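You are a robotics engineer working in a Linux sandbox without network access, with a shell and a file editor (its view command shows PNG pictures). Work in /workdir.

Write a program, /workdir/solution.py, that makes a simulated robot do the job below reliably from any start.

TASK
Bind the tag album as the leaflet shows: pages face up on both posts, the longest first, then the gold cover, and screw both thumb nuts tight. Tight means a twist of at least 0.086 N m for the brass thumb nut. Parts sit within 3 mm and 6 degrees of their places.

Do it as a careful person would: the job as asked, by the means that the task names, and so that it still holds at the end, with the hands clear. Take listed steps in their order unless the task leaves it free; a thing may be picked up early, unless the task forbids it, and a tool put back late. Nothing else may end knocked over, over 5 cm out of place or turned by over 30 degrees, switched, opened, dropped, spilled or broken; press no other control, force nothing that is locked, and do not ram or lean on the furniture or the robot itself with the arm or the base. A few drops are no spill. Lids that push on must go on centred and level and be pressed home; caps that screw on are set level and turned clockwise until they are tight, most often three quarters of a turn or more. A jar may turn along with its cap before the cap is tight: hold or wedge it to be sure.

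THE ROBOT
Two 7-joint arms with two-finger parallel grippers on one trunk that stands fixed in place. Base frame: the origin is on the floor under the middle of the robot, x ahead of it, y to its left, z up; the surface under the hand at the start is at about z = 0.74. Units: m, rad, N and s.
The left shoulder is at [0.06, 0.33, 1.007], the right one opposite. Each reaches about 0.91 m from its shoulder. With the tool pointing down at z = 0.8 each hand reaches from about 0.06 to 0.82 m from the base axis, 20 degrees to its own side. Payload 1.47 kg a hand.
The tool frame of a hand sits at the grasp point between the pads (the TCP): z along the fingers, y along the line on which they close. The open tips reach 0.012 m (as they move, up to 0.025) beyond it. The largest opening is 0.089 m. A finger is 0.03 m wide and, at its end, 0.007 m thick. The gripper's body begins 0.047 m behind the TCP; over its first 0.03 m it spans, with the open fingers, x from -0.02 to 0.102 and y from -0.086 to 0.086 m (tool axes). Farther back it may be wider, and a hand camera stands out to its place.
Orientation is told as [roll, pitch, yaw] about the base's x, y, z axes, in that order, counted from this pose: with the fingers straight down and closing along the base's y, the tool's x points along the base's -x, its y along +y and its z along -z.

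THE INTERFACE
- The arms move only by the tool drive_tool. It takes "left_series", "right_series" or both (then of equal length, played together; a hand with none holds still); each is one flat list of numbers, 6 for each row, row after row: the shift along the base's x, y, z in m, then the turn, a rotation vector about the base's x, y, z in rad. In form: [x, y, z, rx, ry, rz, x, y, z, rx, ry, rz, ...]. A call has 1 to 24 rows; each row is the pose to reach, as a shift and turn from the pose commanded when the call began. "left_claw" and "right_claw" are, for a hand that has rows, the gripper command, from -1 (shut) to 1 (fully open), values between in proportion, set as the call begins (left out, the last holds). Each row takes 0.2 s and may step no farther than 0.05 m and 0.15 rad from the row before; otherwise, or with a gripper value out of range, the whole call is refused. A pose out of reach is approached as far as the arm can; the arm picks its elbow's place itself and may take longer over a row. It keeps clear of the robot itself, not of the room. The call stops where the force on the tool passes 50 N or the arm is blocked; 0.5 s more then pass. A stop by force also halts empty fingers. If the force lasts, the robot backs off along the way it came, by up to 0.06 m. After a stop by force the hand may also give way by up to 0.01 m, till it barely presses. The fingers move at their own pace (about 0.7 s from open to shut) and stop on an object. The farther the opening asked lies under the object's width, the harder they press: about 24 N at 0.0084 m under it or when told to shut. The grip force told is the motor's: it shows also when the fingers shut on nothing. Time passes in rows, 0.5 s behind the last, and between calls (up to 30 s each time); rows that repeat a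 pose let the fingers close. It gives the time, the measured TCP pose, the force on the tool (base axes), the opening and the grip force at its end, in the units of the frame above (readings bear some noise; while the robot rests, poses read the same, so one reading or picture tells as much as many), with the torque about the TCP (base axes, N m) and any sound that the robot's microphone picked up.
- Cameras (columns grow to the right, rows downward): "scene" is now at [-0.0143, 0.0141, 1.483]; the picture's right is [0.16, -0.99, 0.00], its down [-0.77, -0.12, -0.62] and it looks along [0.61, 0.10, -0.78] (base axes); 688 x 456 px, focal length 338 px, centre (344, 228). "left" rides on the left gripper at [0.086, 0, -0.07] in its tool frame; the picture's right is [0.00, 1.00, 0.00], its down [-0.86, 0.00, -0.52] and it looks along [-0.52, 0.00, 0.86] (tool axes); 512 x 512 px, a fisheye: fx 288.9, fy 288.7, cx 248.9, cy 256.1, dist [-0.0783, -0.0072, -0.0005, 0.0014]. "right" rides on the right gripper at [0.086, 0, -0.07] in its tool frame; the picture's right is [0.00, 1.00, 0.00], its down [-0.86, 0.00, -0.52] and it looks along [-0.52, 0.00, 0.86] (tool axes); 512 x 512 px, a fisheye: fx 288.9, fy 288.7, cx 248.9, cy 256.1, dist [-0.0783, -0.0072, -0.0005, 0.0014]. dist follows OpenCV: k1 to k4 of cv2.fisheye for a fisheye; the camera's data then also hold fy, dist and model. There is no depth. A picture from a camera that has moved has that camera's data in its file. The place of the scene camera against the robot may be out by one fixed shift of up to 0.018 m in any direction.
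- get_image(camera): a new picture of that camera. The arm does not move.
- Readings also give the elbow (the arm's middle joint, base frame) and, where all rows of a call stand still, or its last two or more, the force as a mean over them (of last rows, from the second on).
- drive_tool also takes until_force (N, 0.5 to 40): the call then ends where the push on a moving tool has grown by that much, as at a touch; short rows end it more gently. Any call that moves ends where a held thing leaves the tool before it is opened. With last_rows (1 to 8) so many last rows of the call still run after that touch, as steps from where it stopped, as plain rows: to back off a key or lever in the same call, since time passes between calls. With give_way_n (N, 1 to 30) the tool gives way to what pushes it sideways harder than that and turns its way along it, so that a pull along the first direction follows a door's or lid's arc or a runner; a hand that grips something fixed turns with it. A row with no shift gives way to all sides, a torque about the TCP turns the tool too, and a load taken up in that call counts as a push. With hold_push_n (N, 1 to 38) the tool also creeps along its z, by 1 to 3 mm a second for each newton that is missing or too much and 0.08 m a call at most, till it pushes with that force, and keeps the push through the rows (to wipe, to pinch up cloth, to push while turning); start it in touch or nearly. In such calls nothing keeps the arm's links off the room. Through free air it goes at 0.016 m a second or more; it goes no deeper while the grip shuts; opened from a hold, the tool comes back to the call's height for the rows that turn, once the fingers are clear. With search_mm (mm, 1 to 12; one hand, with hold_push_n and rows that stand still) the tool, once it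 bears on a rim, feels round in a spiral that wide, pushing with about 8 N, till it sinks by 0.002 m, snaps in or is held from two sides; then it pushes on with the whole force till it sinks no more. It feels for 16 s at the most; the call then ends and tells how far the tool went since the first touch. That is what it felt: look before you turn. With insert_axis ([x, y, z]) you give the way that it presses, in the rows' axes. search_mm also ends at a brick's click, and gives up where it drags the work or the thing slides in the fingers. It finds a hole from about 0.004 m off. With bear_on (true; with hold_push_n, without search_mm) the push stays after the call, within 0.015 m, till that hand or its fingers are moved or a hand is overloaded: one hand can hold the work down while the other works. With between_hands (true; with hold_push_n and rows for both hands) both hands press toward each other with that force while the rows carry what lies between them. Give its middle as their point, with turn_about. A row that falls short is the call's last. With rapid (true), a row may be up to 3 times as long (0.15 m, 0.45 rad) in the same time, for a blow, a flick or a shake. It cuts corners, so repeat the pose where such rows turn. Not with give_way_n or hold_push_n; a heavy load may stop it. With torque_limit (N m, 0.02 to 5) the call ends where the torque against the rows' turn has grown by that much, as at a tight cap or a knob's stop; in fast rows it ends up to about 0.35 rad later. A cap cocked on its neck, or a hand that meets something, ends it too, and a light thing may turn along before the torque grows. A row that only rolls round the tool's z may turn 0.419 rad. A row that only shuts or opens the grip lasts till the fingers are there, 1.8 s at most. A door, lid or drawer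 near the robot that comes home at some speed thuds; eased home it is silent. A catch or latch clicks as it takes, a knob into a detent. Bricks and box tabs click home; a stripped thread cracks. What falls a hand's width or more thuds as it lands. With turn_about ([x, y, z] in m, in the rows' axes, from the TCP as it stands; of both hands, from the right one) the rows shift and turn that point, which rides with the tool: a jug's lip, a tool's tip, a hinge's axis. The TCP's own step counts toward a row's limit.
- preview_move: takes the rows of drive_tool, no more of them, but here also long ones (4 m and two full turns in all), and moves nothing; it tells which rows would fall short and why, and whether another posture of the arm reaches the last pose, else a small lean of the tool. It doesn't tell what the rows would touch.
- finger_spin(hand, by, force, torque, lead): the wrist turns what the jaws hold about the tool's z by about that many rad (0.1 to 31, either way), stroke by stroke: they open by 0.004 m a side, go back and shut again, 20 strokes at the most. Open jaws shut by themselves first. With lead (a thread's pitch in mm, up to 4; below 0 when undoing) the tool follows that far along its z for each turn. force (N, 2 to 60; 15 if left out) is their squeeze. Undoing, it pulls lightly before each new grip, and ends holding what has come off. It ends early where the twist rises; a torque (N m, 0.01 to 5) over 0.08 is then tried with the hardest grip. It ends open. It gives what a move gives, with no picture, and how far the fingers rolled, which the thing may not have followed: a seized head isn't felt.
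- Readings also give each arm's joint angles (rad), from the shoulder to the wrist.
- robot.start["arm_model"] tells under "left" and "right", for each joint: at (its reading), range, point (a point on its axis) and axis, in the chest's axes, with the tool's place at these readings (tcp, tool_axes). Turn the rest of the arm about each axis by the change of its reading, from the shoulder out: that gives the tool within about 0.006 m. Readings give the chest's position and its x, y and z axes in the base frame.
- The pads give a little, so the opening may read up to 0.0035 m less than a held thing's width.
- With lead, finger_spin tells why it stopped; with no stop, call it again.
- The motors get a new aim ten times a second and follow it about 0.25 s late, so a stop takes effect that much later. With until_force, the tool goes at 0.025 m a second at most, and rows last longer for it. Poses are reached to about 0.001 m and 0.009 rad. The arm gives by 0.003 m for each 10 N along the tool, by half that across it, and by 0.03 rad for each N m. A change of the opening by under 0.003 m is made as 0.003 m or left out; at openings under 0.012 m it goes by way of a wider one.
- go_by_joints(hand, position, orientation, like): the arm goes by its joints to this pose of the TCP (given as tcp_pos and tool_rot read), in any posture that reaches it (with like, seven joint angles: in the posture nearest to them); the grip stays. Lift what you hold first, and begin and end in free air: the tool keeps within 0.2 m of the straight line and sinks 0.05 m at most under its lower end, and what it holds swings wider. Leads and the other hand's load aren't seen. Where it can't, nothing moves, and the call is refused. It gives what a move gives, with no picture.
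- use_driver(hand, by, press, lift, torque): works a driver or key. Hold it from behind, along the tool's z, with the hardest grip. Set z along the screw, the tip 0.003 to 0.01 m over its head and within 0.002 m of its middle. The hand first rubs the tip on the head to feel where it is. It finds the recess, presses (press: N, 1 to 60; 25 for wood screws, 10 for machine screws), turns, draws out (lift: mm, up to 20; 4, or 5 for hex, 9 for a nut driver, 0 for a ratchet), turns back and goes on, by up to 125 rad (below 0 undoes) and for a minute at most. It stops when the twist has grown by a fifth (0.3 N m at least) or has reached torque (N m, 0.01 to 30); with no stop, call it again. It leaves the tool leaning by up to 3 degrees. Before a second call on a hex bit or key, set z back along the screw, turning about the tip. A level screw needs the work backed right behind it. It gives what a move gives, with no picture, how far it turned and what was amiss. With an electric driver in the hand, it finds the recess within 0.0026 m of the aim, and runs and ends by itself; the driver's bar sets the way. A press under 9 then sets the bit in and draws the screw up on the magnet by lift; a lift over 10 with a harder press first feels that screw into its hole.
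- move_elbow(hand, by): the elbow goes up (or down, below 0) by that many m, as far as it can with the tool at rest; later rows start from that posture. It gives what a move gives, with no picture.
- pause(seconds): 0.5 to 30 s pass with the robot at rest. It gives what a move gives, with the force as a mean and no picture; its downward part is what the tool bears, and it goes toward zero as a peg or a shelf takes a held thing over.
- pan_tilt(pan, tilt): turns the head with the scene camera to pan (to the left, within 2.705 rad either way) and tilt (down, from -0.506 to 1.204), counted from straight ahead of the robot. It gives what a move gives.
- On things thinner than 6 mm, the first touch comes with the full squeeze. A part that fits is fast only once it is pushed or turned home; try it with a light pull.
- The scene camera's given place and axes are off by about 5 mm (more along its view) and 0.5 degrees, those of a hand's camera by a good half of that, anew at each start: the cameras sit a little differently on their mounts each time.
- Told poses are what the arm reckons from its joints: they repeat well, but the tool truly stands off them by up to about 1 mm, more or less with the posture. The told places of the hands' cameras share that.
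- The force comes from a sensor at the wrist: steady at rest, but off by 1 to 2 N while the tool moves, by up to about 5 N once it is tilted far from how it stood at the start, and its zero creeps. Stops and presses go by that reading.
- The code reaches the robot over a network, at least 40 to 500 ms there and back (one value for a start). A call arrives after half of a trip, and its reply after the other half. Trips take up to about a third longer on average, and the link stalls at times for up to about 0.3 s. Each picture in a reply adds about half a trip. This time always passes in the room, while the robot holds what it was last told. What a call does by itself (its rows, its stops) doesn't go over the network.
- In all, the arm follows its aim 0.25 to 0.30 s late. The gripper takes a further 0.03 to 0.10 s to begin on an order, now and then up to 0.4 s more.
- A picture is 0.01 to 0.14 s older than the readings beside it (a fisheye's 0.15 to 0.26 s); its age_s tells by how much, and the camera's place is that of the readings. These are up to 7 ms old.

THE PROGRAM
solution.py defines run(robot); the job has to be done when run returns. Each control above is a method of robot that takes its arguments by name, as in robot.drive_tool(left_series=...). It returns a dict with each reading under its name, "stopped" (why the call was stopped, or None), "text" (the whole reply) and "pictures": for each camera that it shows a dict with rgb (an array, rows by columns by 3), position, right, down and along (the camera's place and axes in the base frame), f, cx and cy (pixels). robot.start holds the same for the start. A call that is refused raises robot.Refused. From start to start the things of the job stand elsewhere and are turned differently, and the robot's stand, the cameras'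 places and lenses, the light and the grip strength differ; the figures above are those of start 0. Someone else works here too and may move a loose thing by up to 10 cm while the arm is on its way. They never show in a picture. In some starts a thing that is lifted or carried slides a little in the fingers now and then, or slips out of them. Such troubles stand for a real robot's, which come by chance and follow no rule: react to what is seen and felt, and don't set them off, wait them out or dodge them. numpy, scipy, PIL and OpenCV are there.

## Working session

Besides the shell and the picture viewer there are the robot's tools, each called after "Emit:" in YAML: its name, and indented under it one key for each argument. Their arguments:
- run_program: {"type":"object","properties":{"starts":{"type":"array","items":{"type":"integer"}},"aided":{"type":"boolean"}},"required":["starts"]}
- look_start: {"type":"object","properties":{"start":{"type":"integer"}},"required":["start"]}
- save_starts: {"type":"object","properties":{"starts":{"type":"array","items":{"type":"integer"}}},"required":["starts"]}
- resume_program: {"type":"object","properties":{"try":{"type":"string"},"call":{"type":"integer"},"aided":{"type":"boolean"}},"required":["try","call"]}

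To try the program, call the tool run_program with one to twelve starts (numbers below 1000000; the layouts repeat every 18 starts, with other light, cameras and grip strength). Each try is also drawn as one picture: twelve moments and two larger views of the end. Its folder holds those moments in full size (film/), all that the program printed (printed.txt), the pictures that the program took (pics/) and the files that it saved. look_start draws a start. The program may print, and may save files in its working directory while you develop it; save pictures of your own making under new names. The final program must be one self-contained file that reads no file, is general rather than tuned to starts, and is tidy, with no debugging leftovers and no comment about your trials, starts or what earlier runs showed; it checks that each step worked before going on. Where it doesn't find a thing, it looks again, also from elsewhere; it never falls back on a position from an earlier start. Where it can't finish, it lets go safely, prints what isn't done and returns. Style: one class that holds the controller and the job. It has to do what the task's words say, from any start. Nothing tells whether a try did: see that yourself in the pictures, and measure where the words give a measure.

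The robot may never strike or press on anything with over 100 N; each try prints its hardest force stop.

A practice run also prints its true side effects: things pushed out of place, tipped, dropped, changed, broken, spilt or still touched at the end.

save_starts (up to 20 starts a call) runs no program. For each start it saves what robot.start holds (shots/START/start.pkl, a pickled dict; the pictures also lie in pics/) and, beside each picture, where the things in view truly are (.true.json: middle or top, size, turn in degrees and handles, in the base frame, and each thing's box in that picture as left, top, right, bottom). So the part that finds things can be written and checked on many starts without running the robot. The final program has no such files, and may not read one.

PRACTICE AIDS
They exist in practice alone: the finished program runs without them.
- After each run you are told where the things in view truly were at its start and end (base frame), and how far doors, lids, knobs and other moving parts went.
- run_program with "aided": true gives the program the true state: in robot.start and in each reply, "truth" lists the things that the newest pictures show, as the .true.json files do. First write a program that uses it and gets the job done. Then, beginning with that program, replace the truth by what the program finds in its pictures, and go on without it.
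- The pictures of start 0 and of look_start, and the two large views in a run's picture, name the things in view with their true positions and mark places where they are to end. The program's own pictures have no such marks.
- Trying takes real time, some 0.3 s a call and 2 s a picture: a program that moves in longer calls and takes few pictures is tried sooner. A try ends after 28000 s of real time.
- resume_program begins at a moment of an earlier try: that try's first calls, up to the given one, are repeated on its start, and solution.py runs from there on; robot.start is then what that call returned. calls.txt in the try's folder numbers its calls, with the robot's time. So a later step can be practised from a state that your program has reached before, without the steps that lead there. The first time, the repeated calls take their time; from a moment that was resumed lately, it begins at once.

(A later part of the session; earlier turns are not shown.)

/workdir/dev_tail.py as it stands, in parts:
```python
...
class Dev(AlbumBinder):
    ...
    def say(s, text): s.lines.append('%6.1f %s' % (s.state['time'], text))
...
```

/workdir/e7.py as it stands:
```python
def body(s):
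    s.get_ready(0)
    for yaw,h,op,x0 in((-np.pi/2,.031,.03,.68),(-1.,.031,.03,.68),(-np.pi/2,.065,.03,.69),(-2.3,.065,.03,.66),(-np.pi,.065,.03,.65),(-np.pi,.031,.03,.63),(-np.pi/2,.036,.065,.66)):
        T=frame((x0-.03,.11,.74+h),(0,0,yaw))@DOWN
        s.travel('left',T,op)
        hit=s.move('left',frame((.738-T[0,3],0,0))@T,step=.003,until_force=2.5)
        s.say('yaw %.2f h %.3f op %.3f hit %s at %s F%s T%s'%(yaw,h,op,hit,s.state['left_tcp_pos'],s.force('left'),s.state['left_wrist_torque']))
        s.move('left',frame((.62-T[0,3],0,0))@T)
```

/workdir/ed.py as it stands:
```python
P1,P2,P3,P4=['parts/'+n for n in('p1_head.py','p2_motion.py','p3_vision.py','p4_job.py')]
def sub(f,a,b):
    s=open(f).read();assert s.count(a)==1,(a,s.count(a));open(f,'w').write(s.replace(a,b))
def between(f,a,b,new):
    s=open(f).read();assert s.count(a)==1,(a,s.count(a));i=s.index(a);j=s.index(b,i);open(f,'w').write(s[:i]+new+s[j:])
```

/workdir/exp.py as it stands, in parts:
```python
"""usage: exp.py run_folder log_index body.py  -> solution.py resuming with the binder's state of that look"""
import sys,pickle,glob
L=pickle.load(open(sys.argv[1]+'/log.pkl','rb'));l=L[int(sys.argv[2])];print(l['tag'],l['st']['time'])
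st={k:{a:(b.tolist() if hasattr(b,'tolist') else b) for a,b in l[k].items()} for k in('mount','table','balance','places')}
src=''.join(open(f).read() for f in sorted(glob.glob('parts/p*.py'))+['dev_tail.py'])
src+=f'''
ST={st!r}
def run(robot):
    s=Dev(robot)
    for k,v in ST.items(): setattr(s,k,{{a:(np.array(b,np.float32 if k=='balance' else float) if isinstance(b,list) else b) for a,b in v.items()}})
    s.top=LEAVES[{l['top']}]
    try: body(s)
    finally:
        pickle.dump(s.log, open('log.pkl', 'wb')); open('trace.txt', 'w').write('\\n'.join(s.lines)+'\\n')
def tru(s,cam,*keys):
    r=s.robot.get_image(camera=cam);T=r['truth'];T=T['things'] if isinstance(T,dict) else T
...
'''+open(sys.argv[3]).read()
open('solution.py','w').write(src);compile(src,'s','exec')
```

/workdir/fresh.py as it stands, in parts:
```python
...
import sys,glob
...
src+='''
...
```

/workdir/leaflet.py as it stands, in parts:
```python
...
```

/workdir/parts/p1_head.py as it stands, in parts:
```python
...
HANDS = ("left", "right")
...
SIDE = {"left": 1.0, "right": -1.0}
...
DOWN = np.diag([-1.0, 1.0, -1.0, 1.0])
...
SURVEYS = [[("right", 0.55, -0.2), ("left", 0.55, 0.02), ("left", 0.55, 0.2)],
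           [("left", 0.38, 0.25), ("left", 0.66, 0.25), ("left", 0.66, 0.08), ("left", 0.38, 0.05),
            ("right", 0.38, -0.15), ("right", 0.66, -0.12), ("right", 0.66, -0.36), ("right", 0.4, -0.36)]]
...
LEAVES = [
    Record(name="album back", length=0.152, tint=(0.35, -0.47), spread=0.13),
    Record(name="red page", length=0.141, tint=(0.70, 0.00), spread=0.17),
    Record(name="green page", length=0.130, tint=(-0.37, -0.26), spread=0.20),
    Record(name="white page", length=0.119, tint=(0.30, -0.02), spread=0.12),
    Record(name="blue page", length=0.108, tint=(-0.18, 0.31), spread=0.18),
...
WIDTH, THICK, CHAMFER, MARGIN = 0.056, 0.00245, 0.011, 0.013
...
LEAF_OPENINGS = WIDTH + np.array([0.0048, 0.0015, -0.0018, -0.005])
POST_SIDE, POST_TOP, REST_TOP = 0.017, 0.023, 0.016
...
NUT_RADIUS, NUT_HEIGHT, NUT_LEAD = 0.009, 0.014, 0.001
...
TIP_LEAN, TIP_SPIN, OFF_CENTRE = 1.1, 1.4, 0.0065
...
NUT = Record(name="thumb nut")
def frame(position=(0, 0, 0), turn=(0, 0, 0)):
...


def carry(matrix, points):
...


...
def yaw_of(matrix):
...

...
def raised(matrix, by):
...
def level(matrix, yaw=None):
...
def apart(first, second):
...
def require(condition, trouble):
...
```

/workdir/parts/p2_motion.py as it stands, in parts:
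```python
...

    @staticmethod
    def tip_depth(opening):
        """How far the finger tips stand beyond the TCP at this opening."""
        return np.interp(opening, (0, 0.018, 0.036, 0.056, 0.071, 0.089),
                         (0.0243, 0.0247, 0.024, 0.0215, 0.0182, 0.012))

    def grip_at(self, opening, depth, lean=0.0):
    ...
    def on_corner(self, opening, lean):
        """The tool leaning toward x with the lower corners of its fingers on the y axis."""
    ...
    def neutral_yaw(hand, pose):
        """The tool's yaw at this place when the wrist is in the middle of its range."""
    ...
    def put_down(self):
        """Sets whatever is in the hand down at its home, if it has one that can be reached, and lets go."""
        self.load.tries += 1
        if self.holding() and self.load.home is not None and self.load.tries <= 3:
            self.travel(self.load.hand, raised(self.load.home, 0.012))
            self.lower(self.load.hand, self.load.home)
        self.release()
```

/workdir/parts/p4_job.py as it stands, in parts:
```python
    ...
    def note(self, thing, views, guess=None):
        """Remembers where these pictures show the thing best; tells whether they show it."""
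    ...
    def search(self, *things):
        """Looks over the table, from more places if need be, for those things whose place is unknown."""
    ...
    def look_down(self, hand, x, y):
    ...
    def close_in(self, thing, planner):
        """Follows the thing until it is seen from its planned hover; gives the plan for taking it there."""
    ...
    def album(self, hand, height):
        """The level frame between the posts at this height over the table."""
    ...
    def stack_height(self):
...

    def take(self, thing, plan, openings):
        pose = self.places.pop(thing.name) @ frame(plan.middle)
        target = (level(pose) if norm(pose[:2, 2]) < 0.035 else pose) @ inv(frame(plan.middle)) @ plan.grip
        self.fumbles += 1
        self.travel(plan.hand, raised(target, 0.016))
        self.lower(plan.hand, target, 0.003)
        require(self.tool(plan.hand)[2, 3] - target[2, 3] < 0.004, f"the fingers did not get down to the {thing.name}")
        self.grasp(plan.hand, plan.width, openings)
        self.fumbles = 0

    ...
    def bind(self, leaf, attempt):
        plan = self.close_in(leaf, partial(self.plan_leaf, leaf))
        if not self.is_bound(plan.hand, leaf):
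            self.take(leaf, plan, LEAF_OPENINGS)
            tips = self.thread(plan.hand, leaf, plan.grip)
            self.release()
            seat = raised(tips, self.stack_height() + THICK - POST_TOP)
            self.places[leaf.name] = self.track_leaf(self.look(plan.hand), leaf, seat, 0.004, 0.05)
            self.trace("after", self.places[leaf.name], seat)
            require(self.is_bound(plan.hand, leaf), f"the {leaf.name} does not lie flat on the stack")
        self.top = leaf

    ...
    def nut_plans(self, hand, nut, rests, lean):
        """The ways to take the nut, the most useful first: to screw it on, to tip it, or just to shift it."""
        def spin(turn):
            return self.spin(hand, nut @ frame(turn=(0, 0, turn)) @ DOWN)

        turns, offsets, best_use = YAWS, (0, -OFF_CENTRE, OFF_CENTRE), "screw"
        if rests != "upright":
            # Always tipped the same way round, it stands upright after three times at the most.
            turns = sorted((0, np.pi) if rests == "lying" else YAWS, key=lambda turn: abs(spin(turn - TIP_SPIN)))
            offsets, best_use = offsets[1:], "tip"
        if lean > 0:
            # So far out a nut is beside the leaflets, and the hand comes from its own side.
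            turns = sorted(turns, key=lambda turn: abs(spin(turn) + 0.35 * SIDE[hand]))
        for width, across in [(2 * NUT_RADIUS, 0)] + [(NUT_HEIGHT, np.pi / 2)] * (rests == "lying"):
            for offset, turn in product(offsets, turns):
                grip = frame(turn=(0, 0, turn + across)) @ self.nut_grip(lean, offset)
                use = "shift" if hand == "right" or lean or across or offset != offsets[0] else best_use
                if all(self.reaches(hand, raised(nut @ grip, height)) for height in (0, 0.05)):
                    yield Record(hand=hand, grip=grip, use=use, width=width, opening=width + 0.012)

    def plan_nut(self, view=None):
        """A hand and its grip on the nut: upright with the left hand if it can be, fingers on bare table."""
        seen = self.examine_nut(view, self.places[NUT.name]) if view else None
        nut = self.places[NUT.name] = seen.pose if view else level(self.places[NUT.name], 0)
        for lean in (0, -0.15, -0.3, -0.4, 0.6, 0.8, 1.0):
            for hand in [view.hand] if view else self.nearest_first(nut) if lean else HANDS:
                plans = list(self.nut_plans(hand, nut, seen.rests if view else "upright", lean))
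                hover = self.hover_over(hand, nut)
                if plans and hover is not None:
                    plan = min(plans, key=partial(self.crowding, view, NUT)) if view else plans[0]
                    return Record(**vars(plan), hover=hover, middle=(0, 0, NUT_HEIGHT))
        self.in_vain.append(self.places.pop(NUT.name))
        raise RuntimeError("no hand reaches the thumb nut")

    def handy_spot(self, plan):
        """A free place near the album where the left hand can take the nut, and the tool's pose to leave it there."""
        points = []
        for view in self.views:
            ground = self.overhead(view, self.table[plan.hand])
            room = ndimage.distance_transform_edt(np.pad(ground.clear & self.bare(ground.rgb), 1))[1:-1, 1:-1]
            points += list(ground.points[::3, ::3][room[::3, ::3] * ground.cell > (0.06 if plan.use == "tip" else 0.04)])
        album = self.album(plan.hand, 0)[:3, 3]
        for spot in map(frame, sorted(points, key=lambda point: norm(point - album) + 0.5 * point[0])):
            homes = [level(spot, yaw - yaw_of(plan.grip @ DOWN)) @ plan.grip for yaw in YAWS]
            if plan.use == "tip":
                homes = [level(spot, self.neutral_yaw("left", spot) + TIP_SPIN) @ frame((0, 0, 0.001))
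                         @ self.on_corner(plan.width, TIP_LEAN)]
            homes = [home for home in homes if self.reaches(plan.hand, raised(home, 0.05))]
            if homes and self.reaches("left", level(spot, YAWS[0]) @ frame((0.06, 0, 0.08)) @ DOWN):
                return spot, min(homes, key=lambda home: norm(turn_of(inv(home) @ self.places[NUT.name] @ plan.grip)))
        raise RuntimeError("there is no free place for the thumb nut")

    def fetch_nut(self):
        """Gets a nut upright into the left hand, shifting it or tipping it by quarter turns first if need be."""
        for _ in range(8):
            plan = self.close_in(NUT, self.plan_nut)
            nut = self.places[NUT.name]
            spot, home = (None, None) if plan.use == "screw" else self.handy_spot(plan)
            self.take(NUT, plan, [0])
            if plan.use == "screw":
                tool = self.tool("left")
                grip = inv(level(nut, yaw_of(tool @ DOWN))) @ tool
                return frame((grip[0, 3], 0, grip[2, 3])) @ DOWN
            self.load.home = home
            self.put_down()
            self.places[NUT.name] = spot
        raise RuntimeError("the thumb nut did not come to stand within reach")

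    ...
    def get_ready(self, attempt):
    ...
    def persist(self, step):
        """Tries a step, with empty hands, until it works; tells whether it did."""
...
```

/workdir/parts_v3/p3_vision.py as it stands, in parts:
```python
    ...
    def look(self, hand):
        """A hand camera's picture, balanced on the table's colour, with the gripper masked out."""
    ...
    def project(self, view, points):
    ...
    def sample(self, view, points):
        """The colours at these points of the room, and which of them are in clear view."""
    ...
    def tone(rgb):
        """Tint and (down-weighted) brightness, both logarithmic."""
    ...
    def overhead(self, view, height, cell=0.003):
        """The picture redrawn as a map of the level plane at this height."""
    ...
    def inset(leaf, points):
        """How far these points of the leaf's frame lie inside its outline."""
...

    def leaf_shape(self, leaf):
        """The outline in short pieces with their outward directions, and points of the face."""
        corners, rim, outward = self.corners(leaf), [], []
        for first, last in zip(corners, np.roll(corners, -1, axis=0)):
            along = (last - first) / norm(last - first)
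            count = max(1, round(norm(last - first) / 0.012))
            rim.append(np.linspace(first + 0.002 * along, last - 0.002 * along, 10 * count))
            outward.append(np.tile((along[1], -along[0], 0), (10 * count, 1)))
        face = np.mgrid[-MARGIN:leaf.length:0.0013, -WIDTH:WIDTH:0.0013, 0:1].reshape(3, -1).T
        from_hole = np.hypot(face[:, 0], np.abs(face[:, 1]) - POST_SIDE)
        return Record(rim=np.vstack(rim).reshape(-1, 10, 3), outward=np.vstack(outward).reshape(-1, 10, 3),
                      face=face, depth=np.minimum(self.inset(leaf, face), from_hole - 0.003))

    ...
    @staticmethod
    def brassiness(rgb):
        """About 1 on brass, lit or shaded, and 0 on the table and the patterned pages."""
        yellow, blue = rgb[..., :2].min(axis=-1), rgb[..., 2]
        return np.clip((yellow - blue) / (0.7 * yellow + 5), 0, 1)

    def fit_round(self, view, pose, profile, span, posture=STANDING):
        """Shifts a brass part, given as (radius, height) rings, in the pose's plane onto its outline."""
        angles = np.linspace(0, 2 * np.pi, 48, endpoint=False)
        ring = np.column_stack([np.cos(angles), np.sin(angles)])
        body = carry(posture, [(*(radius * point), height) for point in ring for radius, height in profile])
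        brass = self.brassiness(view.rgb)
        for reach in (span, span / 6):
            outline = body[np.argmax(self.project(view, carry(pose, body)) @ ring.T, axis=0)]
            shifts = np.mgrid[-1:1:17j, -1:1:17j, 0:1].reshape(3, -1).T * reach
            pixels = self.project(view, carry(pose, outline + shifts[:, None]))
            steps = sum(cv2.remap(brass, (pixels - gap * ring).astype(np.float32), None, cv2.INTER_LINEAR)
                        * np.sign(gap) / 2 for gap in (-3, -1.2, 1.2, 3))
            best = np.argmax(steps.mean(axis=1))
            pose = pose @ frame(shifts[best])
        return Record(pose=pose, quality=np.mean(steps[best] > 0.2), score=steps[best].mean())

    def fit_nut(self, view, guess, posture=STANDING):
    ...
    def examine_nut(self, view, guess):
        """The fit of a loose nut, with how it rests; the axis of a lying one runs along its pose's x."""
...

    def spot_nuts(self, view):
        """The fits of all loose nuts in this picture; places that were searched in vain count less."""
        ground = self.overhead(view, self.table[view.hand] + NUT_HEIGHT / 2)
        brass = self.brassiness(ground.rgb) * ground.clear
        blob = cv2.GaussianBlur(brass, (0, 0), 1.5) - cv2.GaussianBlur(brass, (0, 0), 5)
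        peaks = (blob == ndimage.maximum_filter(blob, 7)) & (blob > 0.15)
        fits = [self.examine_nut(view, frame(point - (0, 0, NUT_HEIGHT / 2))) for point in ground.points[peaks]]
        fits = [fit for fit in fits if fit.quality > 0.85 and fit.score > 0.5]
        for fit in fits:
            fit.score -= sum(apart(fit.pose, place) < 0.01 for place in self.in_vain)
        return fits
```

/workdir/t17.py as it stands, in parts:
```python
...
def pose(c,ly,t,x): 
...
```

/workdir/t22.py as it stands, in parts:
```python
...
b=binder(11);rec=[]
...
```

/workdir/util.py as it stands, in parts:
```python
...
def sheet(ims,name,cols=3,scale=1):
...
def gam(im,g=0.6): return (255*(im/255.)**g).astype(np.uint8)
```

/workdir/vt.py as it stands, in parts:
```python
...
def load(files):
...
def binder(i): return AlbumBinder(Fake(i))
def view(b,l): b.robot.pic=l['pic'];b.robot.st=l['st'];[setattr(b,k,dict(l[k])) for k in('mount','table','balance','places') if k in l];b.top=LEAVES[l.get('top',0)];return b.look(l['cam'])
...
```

View /workdir/my/show.png

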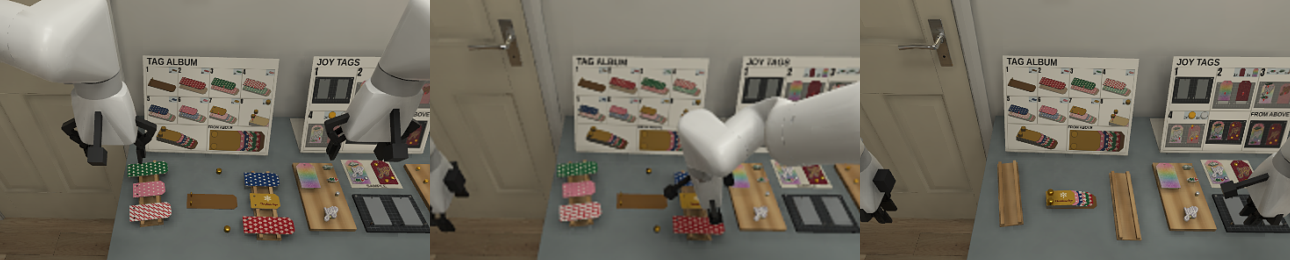

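```bash
cd /workdir && cat > e8.py <<'EOF'
def body(s):
    s.note(NUT,[s.look('left')])
    s.views=[s.look_down(*p) for p in SURVEYS[0]]
    s.say('survey sees %s'%[np.round(f.pose[:2,3],3) for v in s.views for f in s.spot_nuts(v)])
    far=[(.929,.24),(.885,.215),(.85,.22)];handy=s.handy_spot
    def spot(plan):
        tru(s,'left','nut','album leaflet')
        if not far or plan.use!='shift': return handy(plan)
        p=frame((*far.pop(0),s.table['left']))
        return p,level(p,s.neutral_yaw('left',p)-.1-yaw_of(plan.grip@DOWN))@plan.grip
    s.handy_spot=spot
    s.persist(lambda n:s.fetch_nut())
    s.persist(s.stand_clear);tru(s,'scene','nut','album leaflet')
EOF
python3 exp.py runs/023_start137 42 e8.py
```

```text
fetch_nut/close_in 305.6
```

Emit:
resume_program:
  try: "023_start137"
  call: 182
  aided: true

```text
start 137: the program ran to its end; ended at 486 s after 86 calls; force stops 0; side effects: none; picture: runs/025_start137/film.png
truly, at the start (base frame, m): album back middle [0.602, 0.001, 0.751], turned -71.0 degrees; red album page middle [0.518, -0.178, 0.757], turned -92.0 degrees; green album page middle [0.732, 0.147, 0.757], turned -100.0 degrees; white album page middle [0.563, 0.178, 0.757], turned -100.0 degrees; blue album page middle [0.69, -0.183, 0.757], turned -92.0 degrees; pink album page middle [0.648, 0.162, 0.757], turned -100.0 degrees; gold album cover middle [0.604, -0.181, 0.757], turned -92.0 degrees; brass thumb nut middle [0.474, 0.054, 0.747], turned -32.0 degrees; brass thumb nut middle [0.831, 0.218, 0.747], turned -27.0 degrees; page rest middle [0.604, -0.181, 0.748], turned -92.0 degrees; white joy topper middle [0.555, -0.34, 0.765], turned -90.0 degrees; page rest middle [0.648, 0.162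, 0.748], turned -100.0 degrees; rainbow trimmings board middle [0.64, -0.34, 0.751], turned -90.0 degrees; silver jewel middle [0.63, -0.38, 0.765], turned -90.0 degrees; thick rainbow tag middle [0.705, -0.307, 0.763], turned -90.0 degrees; berry sprig middle [0.685, -0.379, 0.765], turned -90.0 degrees
truly, at the end (base frame, m): album back middle [0.602, 0.001, 0.751], turned -71.0 degrees; red album page middle [0.6, 0.006, 0.744], turned -71.0 degrees; green album page middle [0.599, 0.012, 0.746], turned -71.0 degrees; white album page middle [0.597, 0.017, 0.749], turned -71.0 degrees; blue album page middle [0.595, 0.022, 0.751], turned -71.0 degrees; pink album page middle [0.593, 0.027, 0.754], turned -71.0 degrees; gold album cover middle [0.592, 0.032, 0.756], turned -72.0 degrees; brass thumb nut middle [0.475, 0.054, 0.747], turned -32.0 degrees; brass thumb nut middle [0.58, 0.171, 0.755], turned 127.0 degrees; white joy topper middle [0.555, -0.34, 0.765], turned -90.0 degrees; silver jewel middle [0.63, -0.38, 0.765], turned -90.0 degrees; rainbow trimmings board middle [0.64, -0.34, 0.751], turned -90.0 degrees; berry sprig middle [0.685, -0.379, 0.765], turned -90.0 degrees; thick rainbow tag middle [0.705, -0.307, 0.763], turned -90.0 degrees; page rest middle [0.648, 0.162, 0.748], turned -100.0 degrees; page rest middle [0.604, -0.181, 0.748], turned -92.0 degrees
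truly, parts that move: door lever turns from 0 (shut) to 40 (open) degrees: -0 at the start, -0 to -0 on the way, -0 at the end
Setback: the left arm was stopped: stopped in row 12 (left hand): the held thing left the tool; the commanded pose is now the measured one.
```

```bash
cd /workdir && cut -c1-170 runs/025_start137/trace.txt; python3 leaflet.py 025
```

```text
 306.8 #0 note thumb nut (array([0.9129, 0.1973, 0.74  ]), array([0., 0.]))
 326.0 survey sees [array([0.473, 0.053]), array([0.475, 0.055]), array([0.908, 0.2  ])]
 336.2 #4 note thumb nut (array([0.9123, 0.1974, 0.74  ]), array([0., 0.]))
 336.2    truth brass thum [0.474, 0.054, 0.747] -32.0 0 | brass thum [0.912, 0.198, 0.747] -33.0 0 | album leaf [0.895, -0.063, 0.873] -89.0 0
 336.2 take thumb nut left shift x0.009 lean 0.80
 345.3 took None | F[-0.4, 0.1, -0.1] Tz-0.02 w0.0180 g28 
 362.3 #5 note thumb nut (array([0.9291, 0.2397, 0.74  ]), array([0., 0.]))
 362.3    truth brass thum [0.474, 0.054, 0.747] -32.0 0 | brass thum [0.928, 0.24, 0.747] -31.0 0 | album leaf [0.899, -0.067, 0.873] -90.0 0
 362.3 take thumb nut left shift x0.014 lean 1.00
 375.1 took None | F[-0.5, 0.0, 0.1] Tz0.01 w0.0180 g28 
 390.1 POSTURE left [-0.   1.2  0.3  1.3 -0.  -0.3 -0.3] -> [-0.2 -0.4  0.   2.6  0.   0.9  1.4]
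 396.2 #6 note thumb nut (array([0.8845, 0.2154, 0.74  ]), array([0., 0.]))
 396.2    truth brass thum [0.474, 0.054, 0.747] -32.0 0 | brass thum [0.884, 0.215, 0.747] -20.0 0 | album leaf [0.899, -0.067, 0.873] -90.0 0
 396.2 take thumb nut left shift x0.005 lean 0.60
 405.6 took None | F[-0.3, 0.2, 0.4] Tz-0.05 w0.0180 g28 
 419.6 #7 note thumb nut (array([0.8498, 0.2203, 0.74  ]), array([0., 0.]))
 419.6    truth brass thum [0.474, 0.054, 0.747] -32.0 0 | brass thum [0.85, 0.221, 0.747] -5.0 0 | album leaf [0.899, -0.067, 0.873] -90.0 0
 419.6 take thumb nut left shift x0.003 lean 0.40
 432.9 took None | F[-0.4, 0.3, 0.0] Tz-0.05 w0.0176 g28 
 435.9    drive left gap [-62.3  27.5   0.7] {} F[-0.5, 0.3, -0.2] stopped in row 12 (left hand): the held thing left the tool; the commanded pose is now the measured one
 435.9 #7 SETBACK the left arm was stopped: stopped in row 12 (left hand): the held thing left the tool; the commanded pose is now the measured one
 461.6 #10 note thumb nut (array([0.4734, 0.0532, 0.74  ]), array([0., 0.]))
 469.4 #11 note thumb nut (array([0.4744, 0.0531, 0.74  ]), array([0., 0.]))
 469.4 take thumb nut left screw x0.000 lean 0.00
 475.0 took None | F[-0.5, 0.5, 0.1] Tz-0.02 w0.0176 g28 
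 485.4    truth brass thum [0.475, 0.054, 0.747] -32.0 0 | brass thum [0.58, 0.171, 0.755] 127.0 90
start137 1.4/1.5  
```

```bash
cd /workdir && export OMP_NUM_THREADS=1 OPENBLAS_NUM_THREADS=1; cat > t23.py <<'EOF'
from vt import *
L=pickle.load(open('runs/025_start137/log.pkl','rb'));b=binder(11);ims=[]
for i in (9,10):
    v=view(b,L[i]);print(i,[(np.round(f.pose[:2,3],3),f.rests,round(f.score,2),round(f.quality,2)) for f in b.spot_nuts(v)])
    f=b.examine_nut(v,frame((.58,.171,.746)));print(f.pose[:3,3],f.rests,f.score,f.quality)
    g=b.overhead(v,.747);br=b.brassiness(g.rgb)*g.clear;bl=cv2.GaussianBlur(br,(0,0),1.5)-cv2.GaussianBlur(br,(0,0),5);m=norm(g.points[...,:2]-(.58,.171),axis=2)<.012;print('blob',bl[m].max())
    c,r=b.project(v,np.array([.58,.171,.755])).astype(int);w=np.s_[r-40:r+40,c-40:c+40]
    ims+=[gam(np.clip(v.rgb[w],0,255),.75),b.brassiness(v.rgb[w])*255,np.clip(-b.tone(v.rgb[w])[...,1]*130,0,255)]
    print(np.round(v.rgb[r,c-15:c+16:3]).astype(int).T)
sheet(ims,'show',6,2.5)
EOF
python3 t23.py
```

```text
9 [(array([0.47, 0.05]), 'upright', np.float64(0.79), np.float64(1.0)), (array([0.58, 0.17]), 'lying', np.float64(0.51), np.float64(1.0))]
[0.58 0.17 0.75] lying 0.5097092371433973 1.0
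blob 0.3712027
[[109 108  90  86 137 143 131 105 100  86  84]
 [ 83  82  58  53 103 106  95  73  68  60  62]
 [ 59  58  23   6  36  32  29  19  18  31  43]]
10 [(array([0.47, 0.05]), 'upright', np.float64(0.76), np.float64(1.0))]
[0.58 0.17 0.75] upright 0.4606613054250677 0.9166666666666666
blob 0.3636651
[[134 134 106 111 118 172 144  92  77 116 135]
 [104 104  76  77  83 133 109  63  52  89 105]
 [ 77  77  47  23  21  53  36  14  26  66  77]]
```

View /workdir/my/show.png

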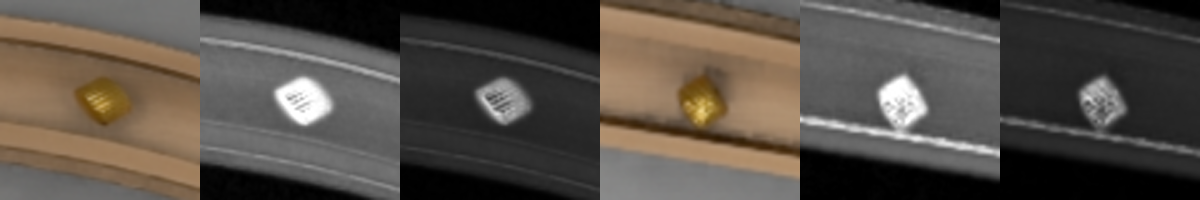

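```bash
cd /workdir && export OMP_NUM_THREADS=1 OPENBLAS_NUM_THREADS=1 && cat > t24.py <<'EOF'
from vt import *
from multiprocessing import Pool
def work(r):
    L=pickle.load(open(r+'/log.pkl','rb'));b=binder(int(r.split('start')[1]));out=[]
    for i,l in enumerate(L):
        if l['top']<6 or not('look_down' in l['tag'] or 'close_in' in l['tag']):continue
        v=view(b,l);g=b.overhead(v,b.table[v.hand]+.007);br=b.brassiness(g.rgb)*g.clear;bl=cv2.GaussianBlur(br,(0,0),1.5)-cv2.GaussianBlur(br,(0,0),5)
        for p in g.points[(bl==ndimage.maximum_filter(bl,7))&(bl>.15)]:
            f=b.examine_nut(v,frame(p-(0,0,.007)))
            if f.score<.33 or f.quality<.75:continue
            a=np.arange(16)*np.pi/8;rgb,cl=b.sample(v,carry(f.pose,np.c_[.016*np.cos(a),.016*np.sin(a),0*a+.007]))
            c,w=b.project(v,f.pose[:3,3]).astype(int)
            out.append((r[5:]+'#%d'%i,f.score,f.quality,np.median(b.brassiness(rgb)),f.pose[:2,3],'close_in' in l['tag'],np.pad(l['pic']['rgb'],((30,30),(30,30),(0,0)))[w:w+60,c:c+60]))
    return out
R=[r for k in('022','023','025') for r in sorted(glob.glob(f'runs/{k}_*'))]
C=sum(Pool(2).map(work,R),[]);pickle.dump(C,open('my/cands.pkl','wb'))
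low=sorted([c for c in C if c[1]<.6],key=lambda c:-c[1]);print(len(C),len(low))
ims=[]
for c in low[:66]:
    im=cv2.resize(gam(c[-1],.75),None,fx=2,fy=2);cv2.putText(im,'%.2f q%.2f o%.1f'%c[1:4],(1,11),0,.4,(0,255,255));ims.append(im)
sheet(ims,'show',11)
EOF
time python3 t24.py
```

```text
469 65
real	2m59.774s
user	5m46.677s
sys	0m1.319s
```

View /workdir/my/show.png

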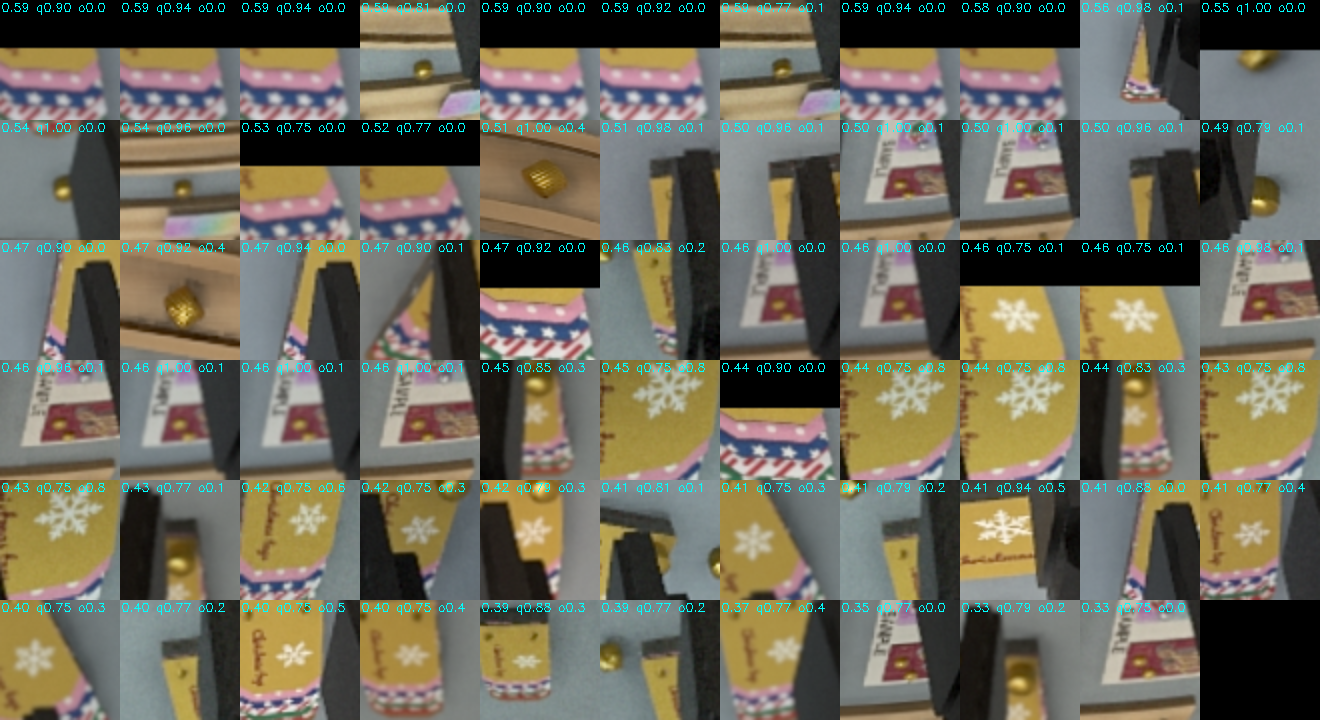

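```bash
cd /workdir && export OMP_NUM_THREADS=1 OPENBLAS_NUM_THREADS=1 && cat > t25.py <<'EOF'
from vt import *
ims=[[],[],[]]
for r in (127,128,129,130,133,134,136):
    L=pickle.load(open(f'runs/023_start{r}/log.pkl','rb'));b=binder(r)
    l=[l for l in L if 'look_down' in l['tag']][-2];v=view(b,l);P=l['places']['gold cover']
    pts=np.mgrid[-.025:.085:.0005,-.042:.042:.0005,0:1].transpose(1,2,3,0)[:,:,0]
    rgb,_=b.sample(v,carry(P,pts));y,bl=rgb[...,:2].min(-1),rgb[...,2]
    ims[0].append(gam(np.clip(rgb,0,255),.75));ims[1].append(np.clip((y-bl)/(y+7),0,1)*255);ims[2].append(np.clip(1.6-2*bl/np.median(bl[60:170,40:130])+.2,0,1)*255)
sheet(sum(ims,[]),'show',7)
EOF
python3 t25.py
```

```text
(no output)
```

View /workdir/my/show.png

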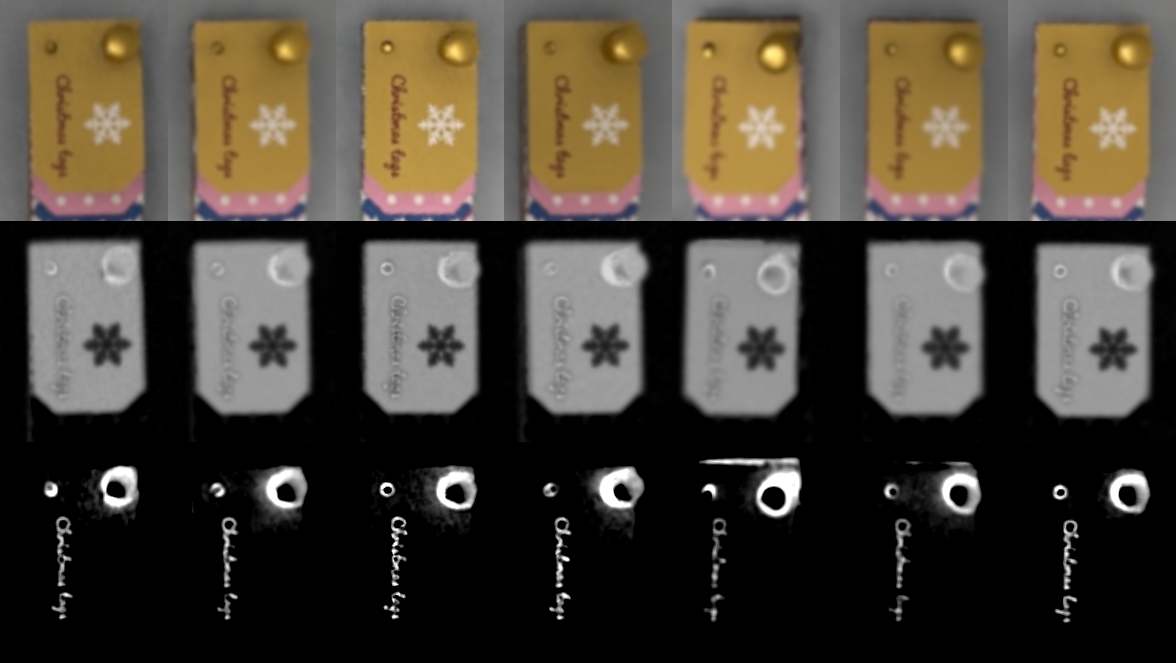

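```bash
cd /workdir && export OMP_NUM_THREADS=1 OPENBLAS_NUM_THREADS=1 && cat > /tmp/e.py <<'EOF'
from ed import *
sub(P4,"(0, -0.15, -0.3, -0.4, 0.6, 0.8, 1.0)","(0, -0.15, -0.3, -0.4, 1.0)")
sub(P4,"0.35 * SIDE[hand]","0.5 * SIDE[hand]")
between(P3,"    def brassiness(rgb):","    def fit_round(",'''    def brassiness(rgb, backdrop=0.0):
        """About 1 on brass, lit or shaded, and 0 on the table, the patterned pages and a backdrop this brassy."""
        yellow, blue = rgb[..., :2].min(axis=-1), rgb[..., 2]
        return np.clip(((yellow - blue) / (0.7 * yellow + 5) - backdrop) / (1 - 0.9 * backdrop), 0, 1)

''')
sub(P3,'''        brass = self.brassiness(view.rgb)
''','''        around, _ = self.sample(view, carry(pose, [(*(0.018 * point), NUT_HEIGHT / 2) for point in ring]))
        brass = self.brassiness(view.rgb, np.median(self.brassiness(around)))
''')
s=open(P3).read();i=s.index("    def spot_nuts(")
open(P3,'w').write(s[:i]+'''    def brass_blobs(self, view, height, backdrop):
        """The places on the level plane at this height where something like a nut stands out."""
        ground = self.overhead(view, height + NUT_HEIGHT / 2)
        brass = self.brassiness(ground.rgb, backdrop) * ground.clear
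        blob = cv2.GaussianBlur(brass, (0, 0), 1.5) - cv2.GaussianBlur(brass, (0, 0), 5)
        peaks = (blob == ndimage.maximum_filter(blob, 7)) & (blob > 0.15)
        return [frame(point - (0, 0, NUT_HEIGHT / 2)) for point in ground.points[peaks]]

    def spot_nuts(self, view):
        """The fits of all loose nuts, beside the cover or on it; places that were searched in vain count less."""
        if self.top.name not in self.places:
            return
        cover = self.album(view.hand, self.stack_height())
        rgb, clear = self.sample(view, carry(cover, self.leaf_shape(self.top).face))
        gold = np.median(self.brassiness(rgb[clear])) if clear.any() else 1.0
        for on_cover, height in ((False, self.table[view.hand]), (True, cover[2, 3])):
            for guess in self.brass_blobs(view, height, on_cover * gold):
                fit = self.fit_nut(view, guess)
                eye, foot = carry(inv(cover), [self.eye(view)[:3, 3] - (0, 0, NUT_HEIGHT / 2), fit.pose[:3, 3]])
                spot = foot + (eye - foot) * foot[2] / (foot[2] - eye[2])
                if (self.inset(self.top, spot) > 0) == on_cover and self.from_posts(spot) > NUT_RADIUS:
                    fit = self.examine_nut(view, guess)
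                    if fit.quality > 0.85 and fit.score > 0.5:
                        fit.score -= sum(apart(fit.pose, place) < 0.01 for place in self.in_vain)
                        yield fit
''')
sub(P3,'''    def leaf_shape(self''','''    @staticmethod
    def from_posts(points):
        """How far these points of a leaf's frame lie from the middle of the nearer hole."""
        return np.hypot(points[..., 0], np.abs(points[..., 1]) - POST_SIDE)

    def leaf_shape(self''')
sub(P3,'''        from_hole = np.hypot(face[:, 0], np.abs(face[:, 1]) - POST_SIDE)
''','')
sub(P3,"from_hole - 0.003","self.from_posts(face) - 0.003")
# high grips
sub(P4,"    def take(self, thing, plan, openings):\n",'''    def take(self, thing, plan, openings, shortfall):
        """Grasps the thing as planned, unless the fingers meet something more than the shortfall above that."""
''')
sub(P4,'''        require(self.tool(plan.hand)[2, 3] - target[2, 3] < 0.004, f"the fingers did not get down to the {thing.name}")
''','''        require(self.tool(plan.hand)[2, 3] - target[2, 3] < shortfall, f"the fingers stopped over the {thing.name}")
''')
sub(P4,"self.take(leaf, plan, LEAF_OPENINGS)","self.take(leaf, plan, LEAF_OPENINGS, 0.004)")
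between(P4,'''            spot, home = (None, None)''','''        raise RuntimeError("the thumb nut did not come''','''            self.take(NUT, plan, [0], REST_TOP - 0.0015)
            tool = self.tool(plan.hand)
            if (tool @ inv(plan.grip))[2, 3] > self.table[plan.hand] + 0.004:
                plan.use = "shift"
            if plan.use == "screw":
                grip = inv(level(nut, yaw_of(tool @ DOWN))) @ tool
                return frame((grip[0, 3], 0, grip[2, 3])) @ DOWN
            spot, self.load.home = self.handy_spot(plan)
            self.put_down()
            self.places[NUT.name] = spot
''')
sub(P4,"inv(home) @ self.places[NUT.name] @ plan.grip","inv(home) @ self.aim[plan.hand]")
sub(P2,"raised(self.load.home, 0.012)","raised(self.load.home, 0.018)")
EOF
PYTHONPATH=. python3 /tmp/e.py; python3 t22.py | head -8; cat > t26.py <<'EOF'
from vt import *
for r in (127,128,129,130,131,132,133,134,135,136,138):
    L=pickle.load(open(f'runs/023_start{r}/log.pkl','rb'));b=binder(r);o=[]
    k=max(i for i,l in enumerate(L) if 'look_down' in l['tag'])
    for l in L[k-1:]:
        v=view(b,l);g=b.album(v.hand,b.stack_height())@frame((0,.017,0))
        if not b.sample(v,carry(g,[(0,0,.007),(0,0,0)]))[1].all():continue
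        f=b.fit_nut(v,g);o.append('%s %.2f/%.2f'%(l['tag'][-4:],f.score,f.quality))
    print(r,*o,sep='  ')
EOF
python3 t26.py
```

```text
leaflet 0.795 0.148 
             0.28       0.24       0.20       0.16       0.12       0.08       0.04       0.00      -0.04      -0.08      -0.12      -0.16
0.930   l 1.0  73  l 1.0  38          -
0.910   l 1.0  79  l 1.0  52  l 1.0  24
0.890   l 1.0  74  l 1.0  44  l 1.0  24
0.870   l 1.0  70  l 1.0  36  l 1.0  24
0.850   l-0.4  77  l-0.4  44  l-0.4  19
0.830   l-0.3  83  l-0.3  49  l-0.3  19
127  down 0.41/0.75  down 0.59/1.00  _nut 0.48/1.00
128  down 0.34/0.48  down 0.53/1.00  _nut 0.41/0.83
129  down 0.37/0.73  e_in 0.32/0.79  _nut 0.41/0.81
130  down 0.38/0.52  down 0.52/0.98  _nut 0.44/0.92
131  down 0.35/0.67  down 0.45/0.98  e_in 0.41/0.52  _nut 0.36/0.44
132  down 0.48/0.90  e_in 0.28/0.54  e_in 0.37/0.48  _nut 0.32/0.38
133  down 0.28/0.81  down 0.47/0.90  _nut 0.31/0.38
134  down 0.39/0.81  down 0.56/1.00  e_in 0.35/0.65  e_in 0.36/0.40  _nut 0.37/0.71
135  down 0.46/0.98  e_in 0.38/0.71  e_in 0.38/0.44  e_in 0.40/0.46  e_in 0.37/0.44  _nut 0.38/0.75
136  down 0.34/0.46  down 0.59/1.00  e_in 0.36/0.42  _nut 0.36/0.44
138  down 0.35/0.58  down 0.51/1.00  _nut 0.34/0.38
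```

```bash
cd /workdir && export OMP_NUM_THREADS=1 OPENBLAS_NUM_THREADS=1; cat > /tmp/e.py <<'EOF'
from ed import *
sub(P3,"np.median(self.brassiness(around))","np.percentile(self.brassiness(around), 70)")
sub(P3,"(1 - 0.9 * backdrop)","(1 - 0.95 * backdrop)")
EOF
PYTHONPATH=. python3 /tmp/e.py; python3 t26.py
cat > e9.py <<'EOF'
def body(s):
    rng=np.random.default_rng(int(1e4*sum(s.state['right_tcp_pos'])))
    s.places.pop(NUT.name,None)
    s.search(s.top,NUT);s.look_down('left',.55,.02);T=tru(s,'left','nut');R=tru(s,'left','page rest')
    if len(T)<2: T=tru(s,'scene','nut')
    spot=s.spot_nuts;o=frame(max(t['centre'] for t in T));s.spot_nuts=lambda v:[f for f in spot(v) if apart(f.pose,o)>.012]
    R=max(R,key=lambda t:t['centre'][1]);rest=frame((*R['centre'][:2],.746),(0,0,np.radians(R['yaw'])))
    cases=[('cover',0),('rest',0),('cover',1),('steps',0),('rest',1)]
    for k in rng.permutation(5)[:4]:
        where,tip=cases[k];g=[]
        if not s.persist(lambda n:g.append(s.fetch_nut())): s.say('FAILED nut');break
        P={'cover':s.album('left',s.stack_height())@frame((rng.uniform(.022,.06),rng.uniform(-.016,.016),0)),'steps':s.album('left',4*THICK)@frame((.101,rng.uniform(-.01,.01),0)),
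           'rest':rest@frame((rng.uniform(-.002,.002),rng.uniform(-.08,0),0),(0,0,np.pi*0))}[where]
        if where=='rest': P=level(P,yaw_of(rest))
        else: P=level(P,-np.pi/2)
        if tip:
            s.put_down();s.places[NUT.name]=level(s.aim['left'])@frame((0,0,s.table['left']-s.aim['left'][2,3]));s.close_in(NUT,s.plan_nut)
            n=s.places[NUT.name];plan=next(s.nut_plans('left',n,'hole up',0));plan.middle=(0,0,0);s.take(NUT,plan,[0],.004)
            s.load.home=level(P,s.neutral_yaw('left',P)+TIP_SPIN)@frame((0,0,.002))@s.on_corner(.018,TIP_LEAN)
        else: s.load.home=P@g[0]
        with suppress(RuntimeError): s.put_down()
        s.say('PLACED %s %d'%(where,tip));tru(s,'left','nut');s.places.pop(NUT.name,None)
    else:
        if not s.persist(lambda n:s.fetch_nut()): s.say('FAILED nut')
    s.persist(s.stand_clear);tru(s,'scene','nut','back','page rest')
EOF
python3 - <<'EOF'
s=open('e9.py').read()
s=s.replace("    s.places.pop(NUT.name,None)\n    s.search","    s.get_ready(0)\n    for h in HANDS: s.persist(partial(s.calibrate,h))\n    for leaf in LEAVES[1:]: s.persist(partial(s.bind,leaf))\n    s.search",1)
open('e9.py','w').write(s)
EOF
python3 fresh.py e9.py; cat > t27.py <<'EOF'
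from vt import *
from multiprocessing import Pool
def work(r):
    L=pickle.load(open(r+'/log.pkl','rb'));b=binder(int(r.split('start')[1]));out=[]
    for i,l in enumerate(L):
        if l['top']<6 or not('look_down' in l['tag'] or 'close_in' in l['tag']):continue
        v=view(b,l)
        for f in b.spot_nuts(v):
            c,w=b.project(v,f.pose[:3,3]).astype(int)
            out.append((r[5:]+'#%d'%i,f.score,f.quality,f.pose[2,3]>.75,f.pose[:2,3],'close_in' in l['tag'],np.pad(l['pic']['rgb'],((60,60),(60,60),(0,0)))[w+30:w+90,c+30:c+90]))
    return out
R=[r for k in sys.argv[1:] for r in sorted(glob.glob(f'runs/{k}_*'))]
C=sum(Pool(2).map(work,R),[]);old=pickle.load(open('my/cands.pkl','rb'))
lost=[o for o in old if o[1]>.6 and o[2]>.85 and o[0][:3] in sys.argv and not any(c[0]==o[0] and norm(c[4]-o[4])<.002 for c in C)]
low=sorted(C,key=lambda c:c[1])[:22];print(len(C),len(lost),sum(c[3] for c in C),[o[0] for o in lost])
ims=[]
for c in low+lost[:11]:
    im=cv2.resize(gam(c[-1],.75),None,fx=2,fy=2);cv2.putText(im,'%.2f q%.2f c%.0f'%c[1:4],(1,11),0,.4,(0,255,255));ims.append(im)
sheet(ims,'show',11)
EOF
time python3 t27.py 022 023 025
```

```text
127  down 0.63/1.00  down 0.69/1.00  _nut 0.54/0.94
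128  down 0.61/1.00  down 0.63/1.00  _nut 0.58/1.00
129  down 0.65/1.00  e_in 0.36/0.85  _nut 0.59/0.92
130  down 0.67/1.00  down 0.61/1.00  _nut 0.63/1.00
131  down 0.61/1.00  down 0.65/1.00  e_in 0.54/0.81  _nut 0.56/0.90
132  down 0.63/1.00  e_in 0.31/0.65  e_in 0.54/0.98  _nut 0.51/0.83
133  down 0.71/1.00  down 0.63/1.00  _nut 0.53/0.90
134  down 0.61/1.00  down 0.63/1.00  e_in 0.37/0.62  e_in 0.52/0.90  _nut 0.50/0.77
135  down 0.66/1.00  e_in 0.53/0.83  e_in 0.56/0.81  e_in 0.55/0.88  e_in 0.53/0.81  _nut 0.53/0.83
136  down 0.67/1.00  down 0.71/1.00  e_in 0.58/0.90  _nut 0.53/0.79
138  down 0.57/1.00  down 0.76/1.00  _nut 0.46/0.83
418 10 7 ['022_start1#54', '022_start17#56', '022_start17#76', '022_start5#78', '022_start6#50', '022_start6#66', '023_start127#41', '023_start131#41', '023_start131#41', '023_start135#41']
real	4m11.055s
user	8m3.341s
sys	0m2.126s
```

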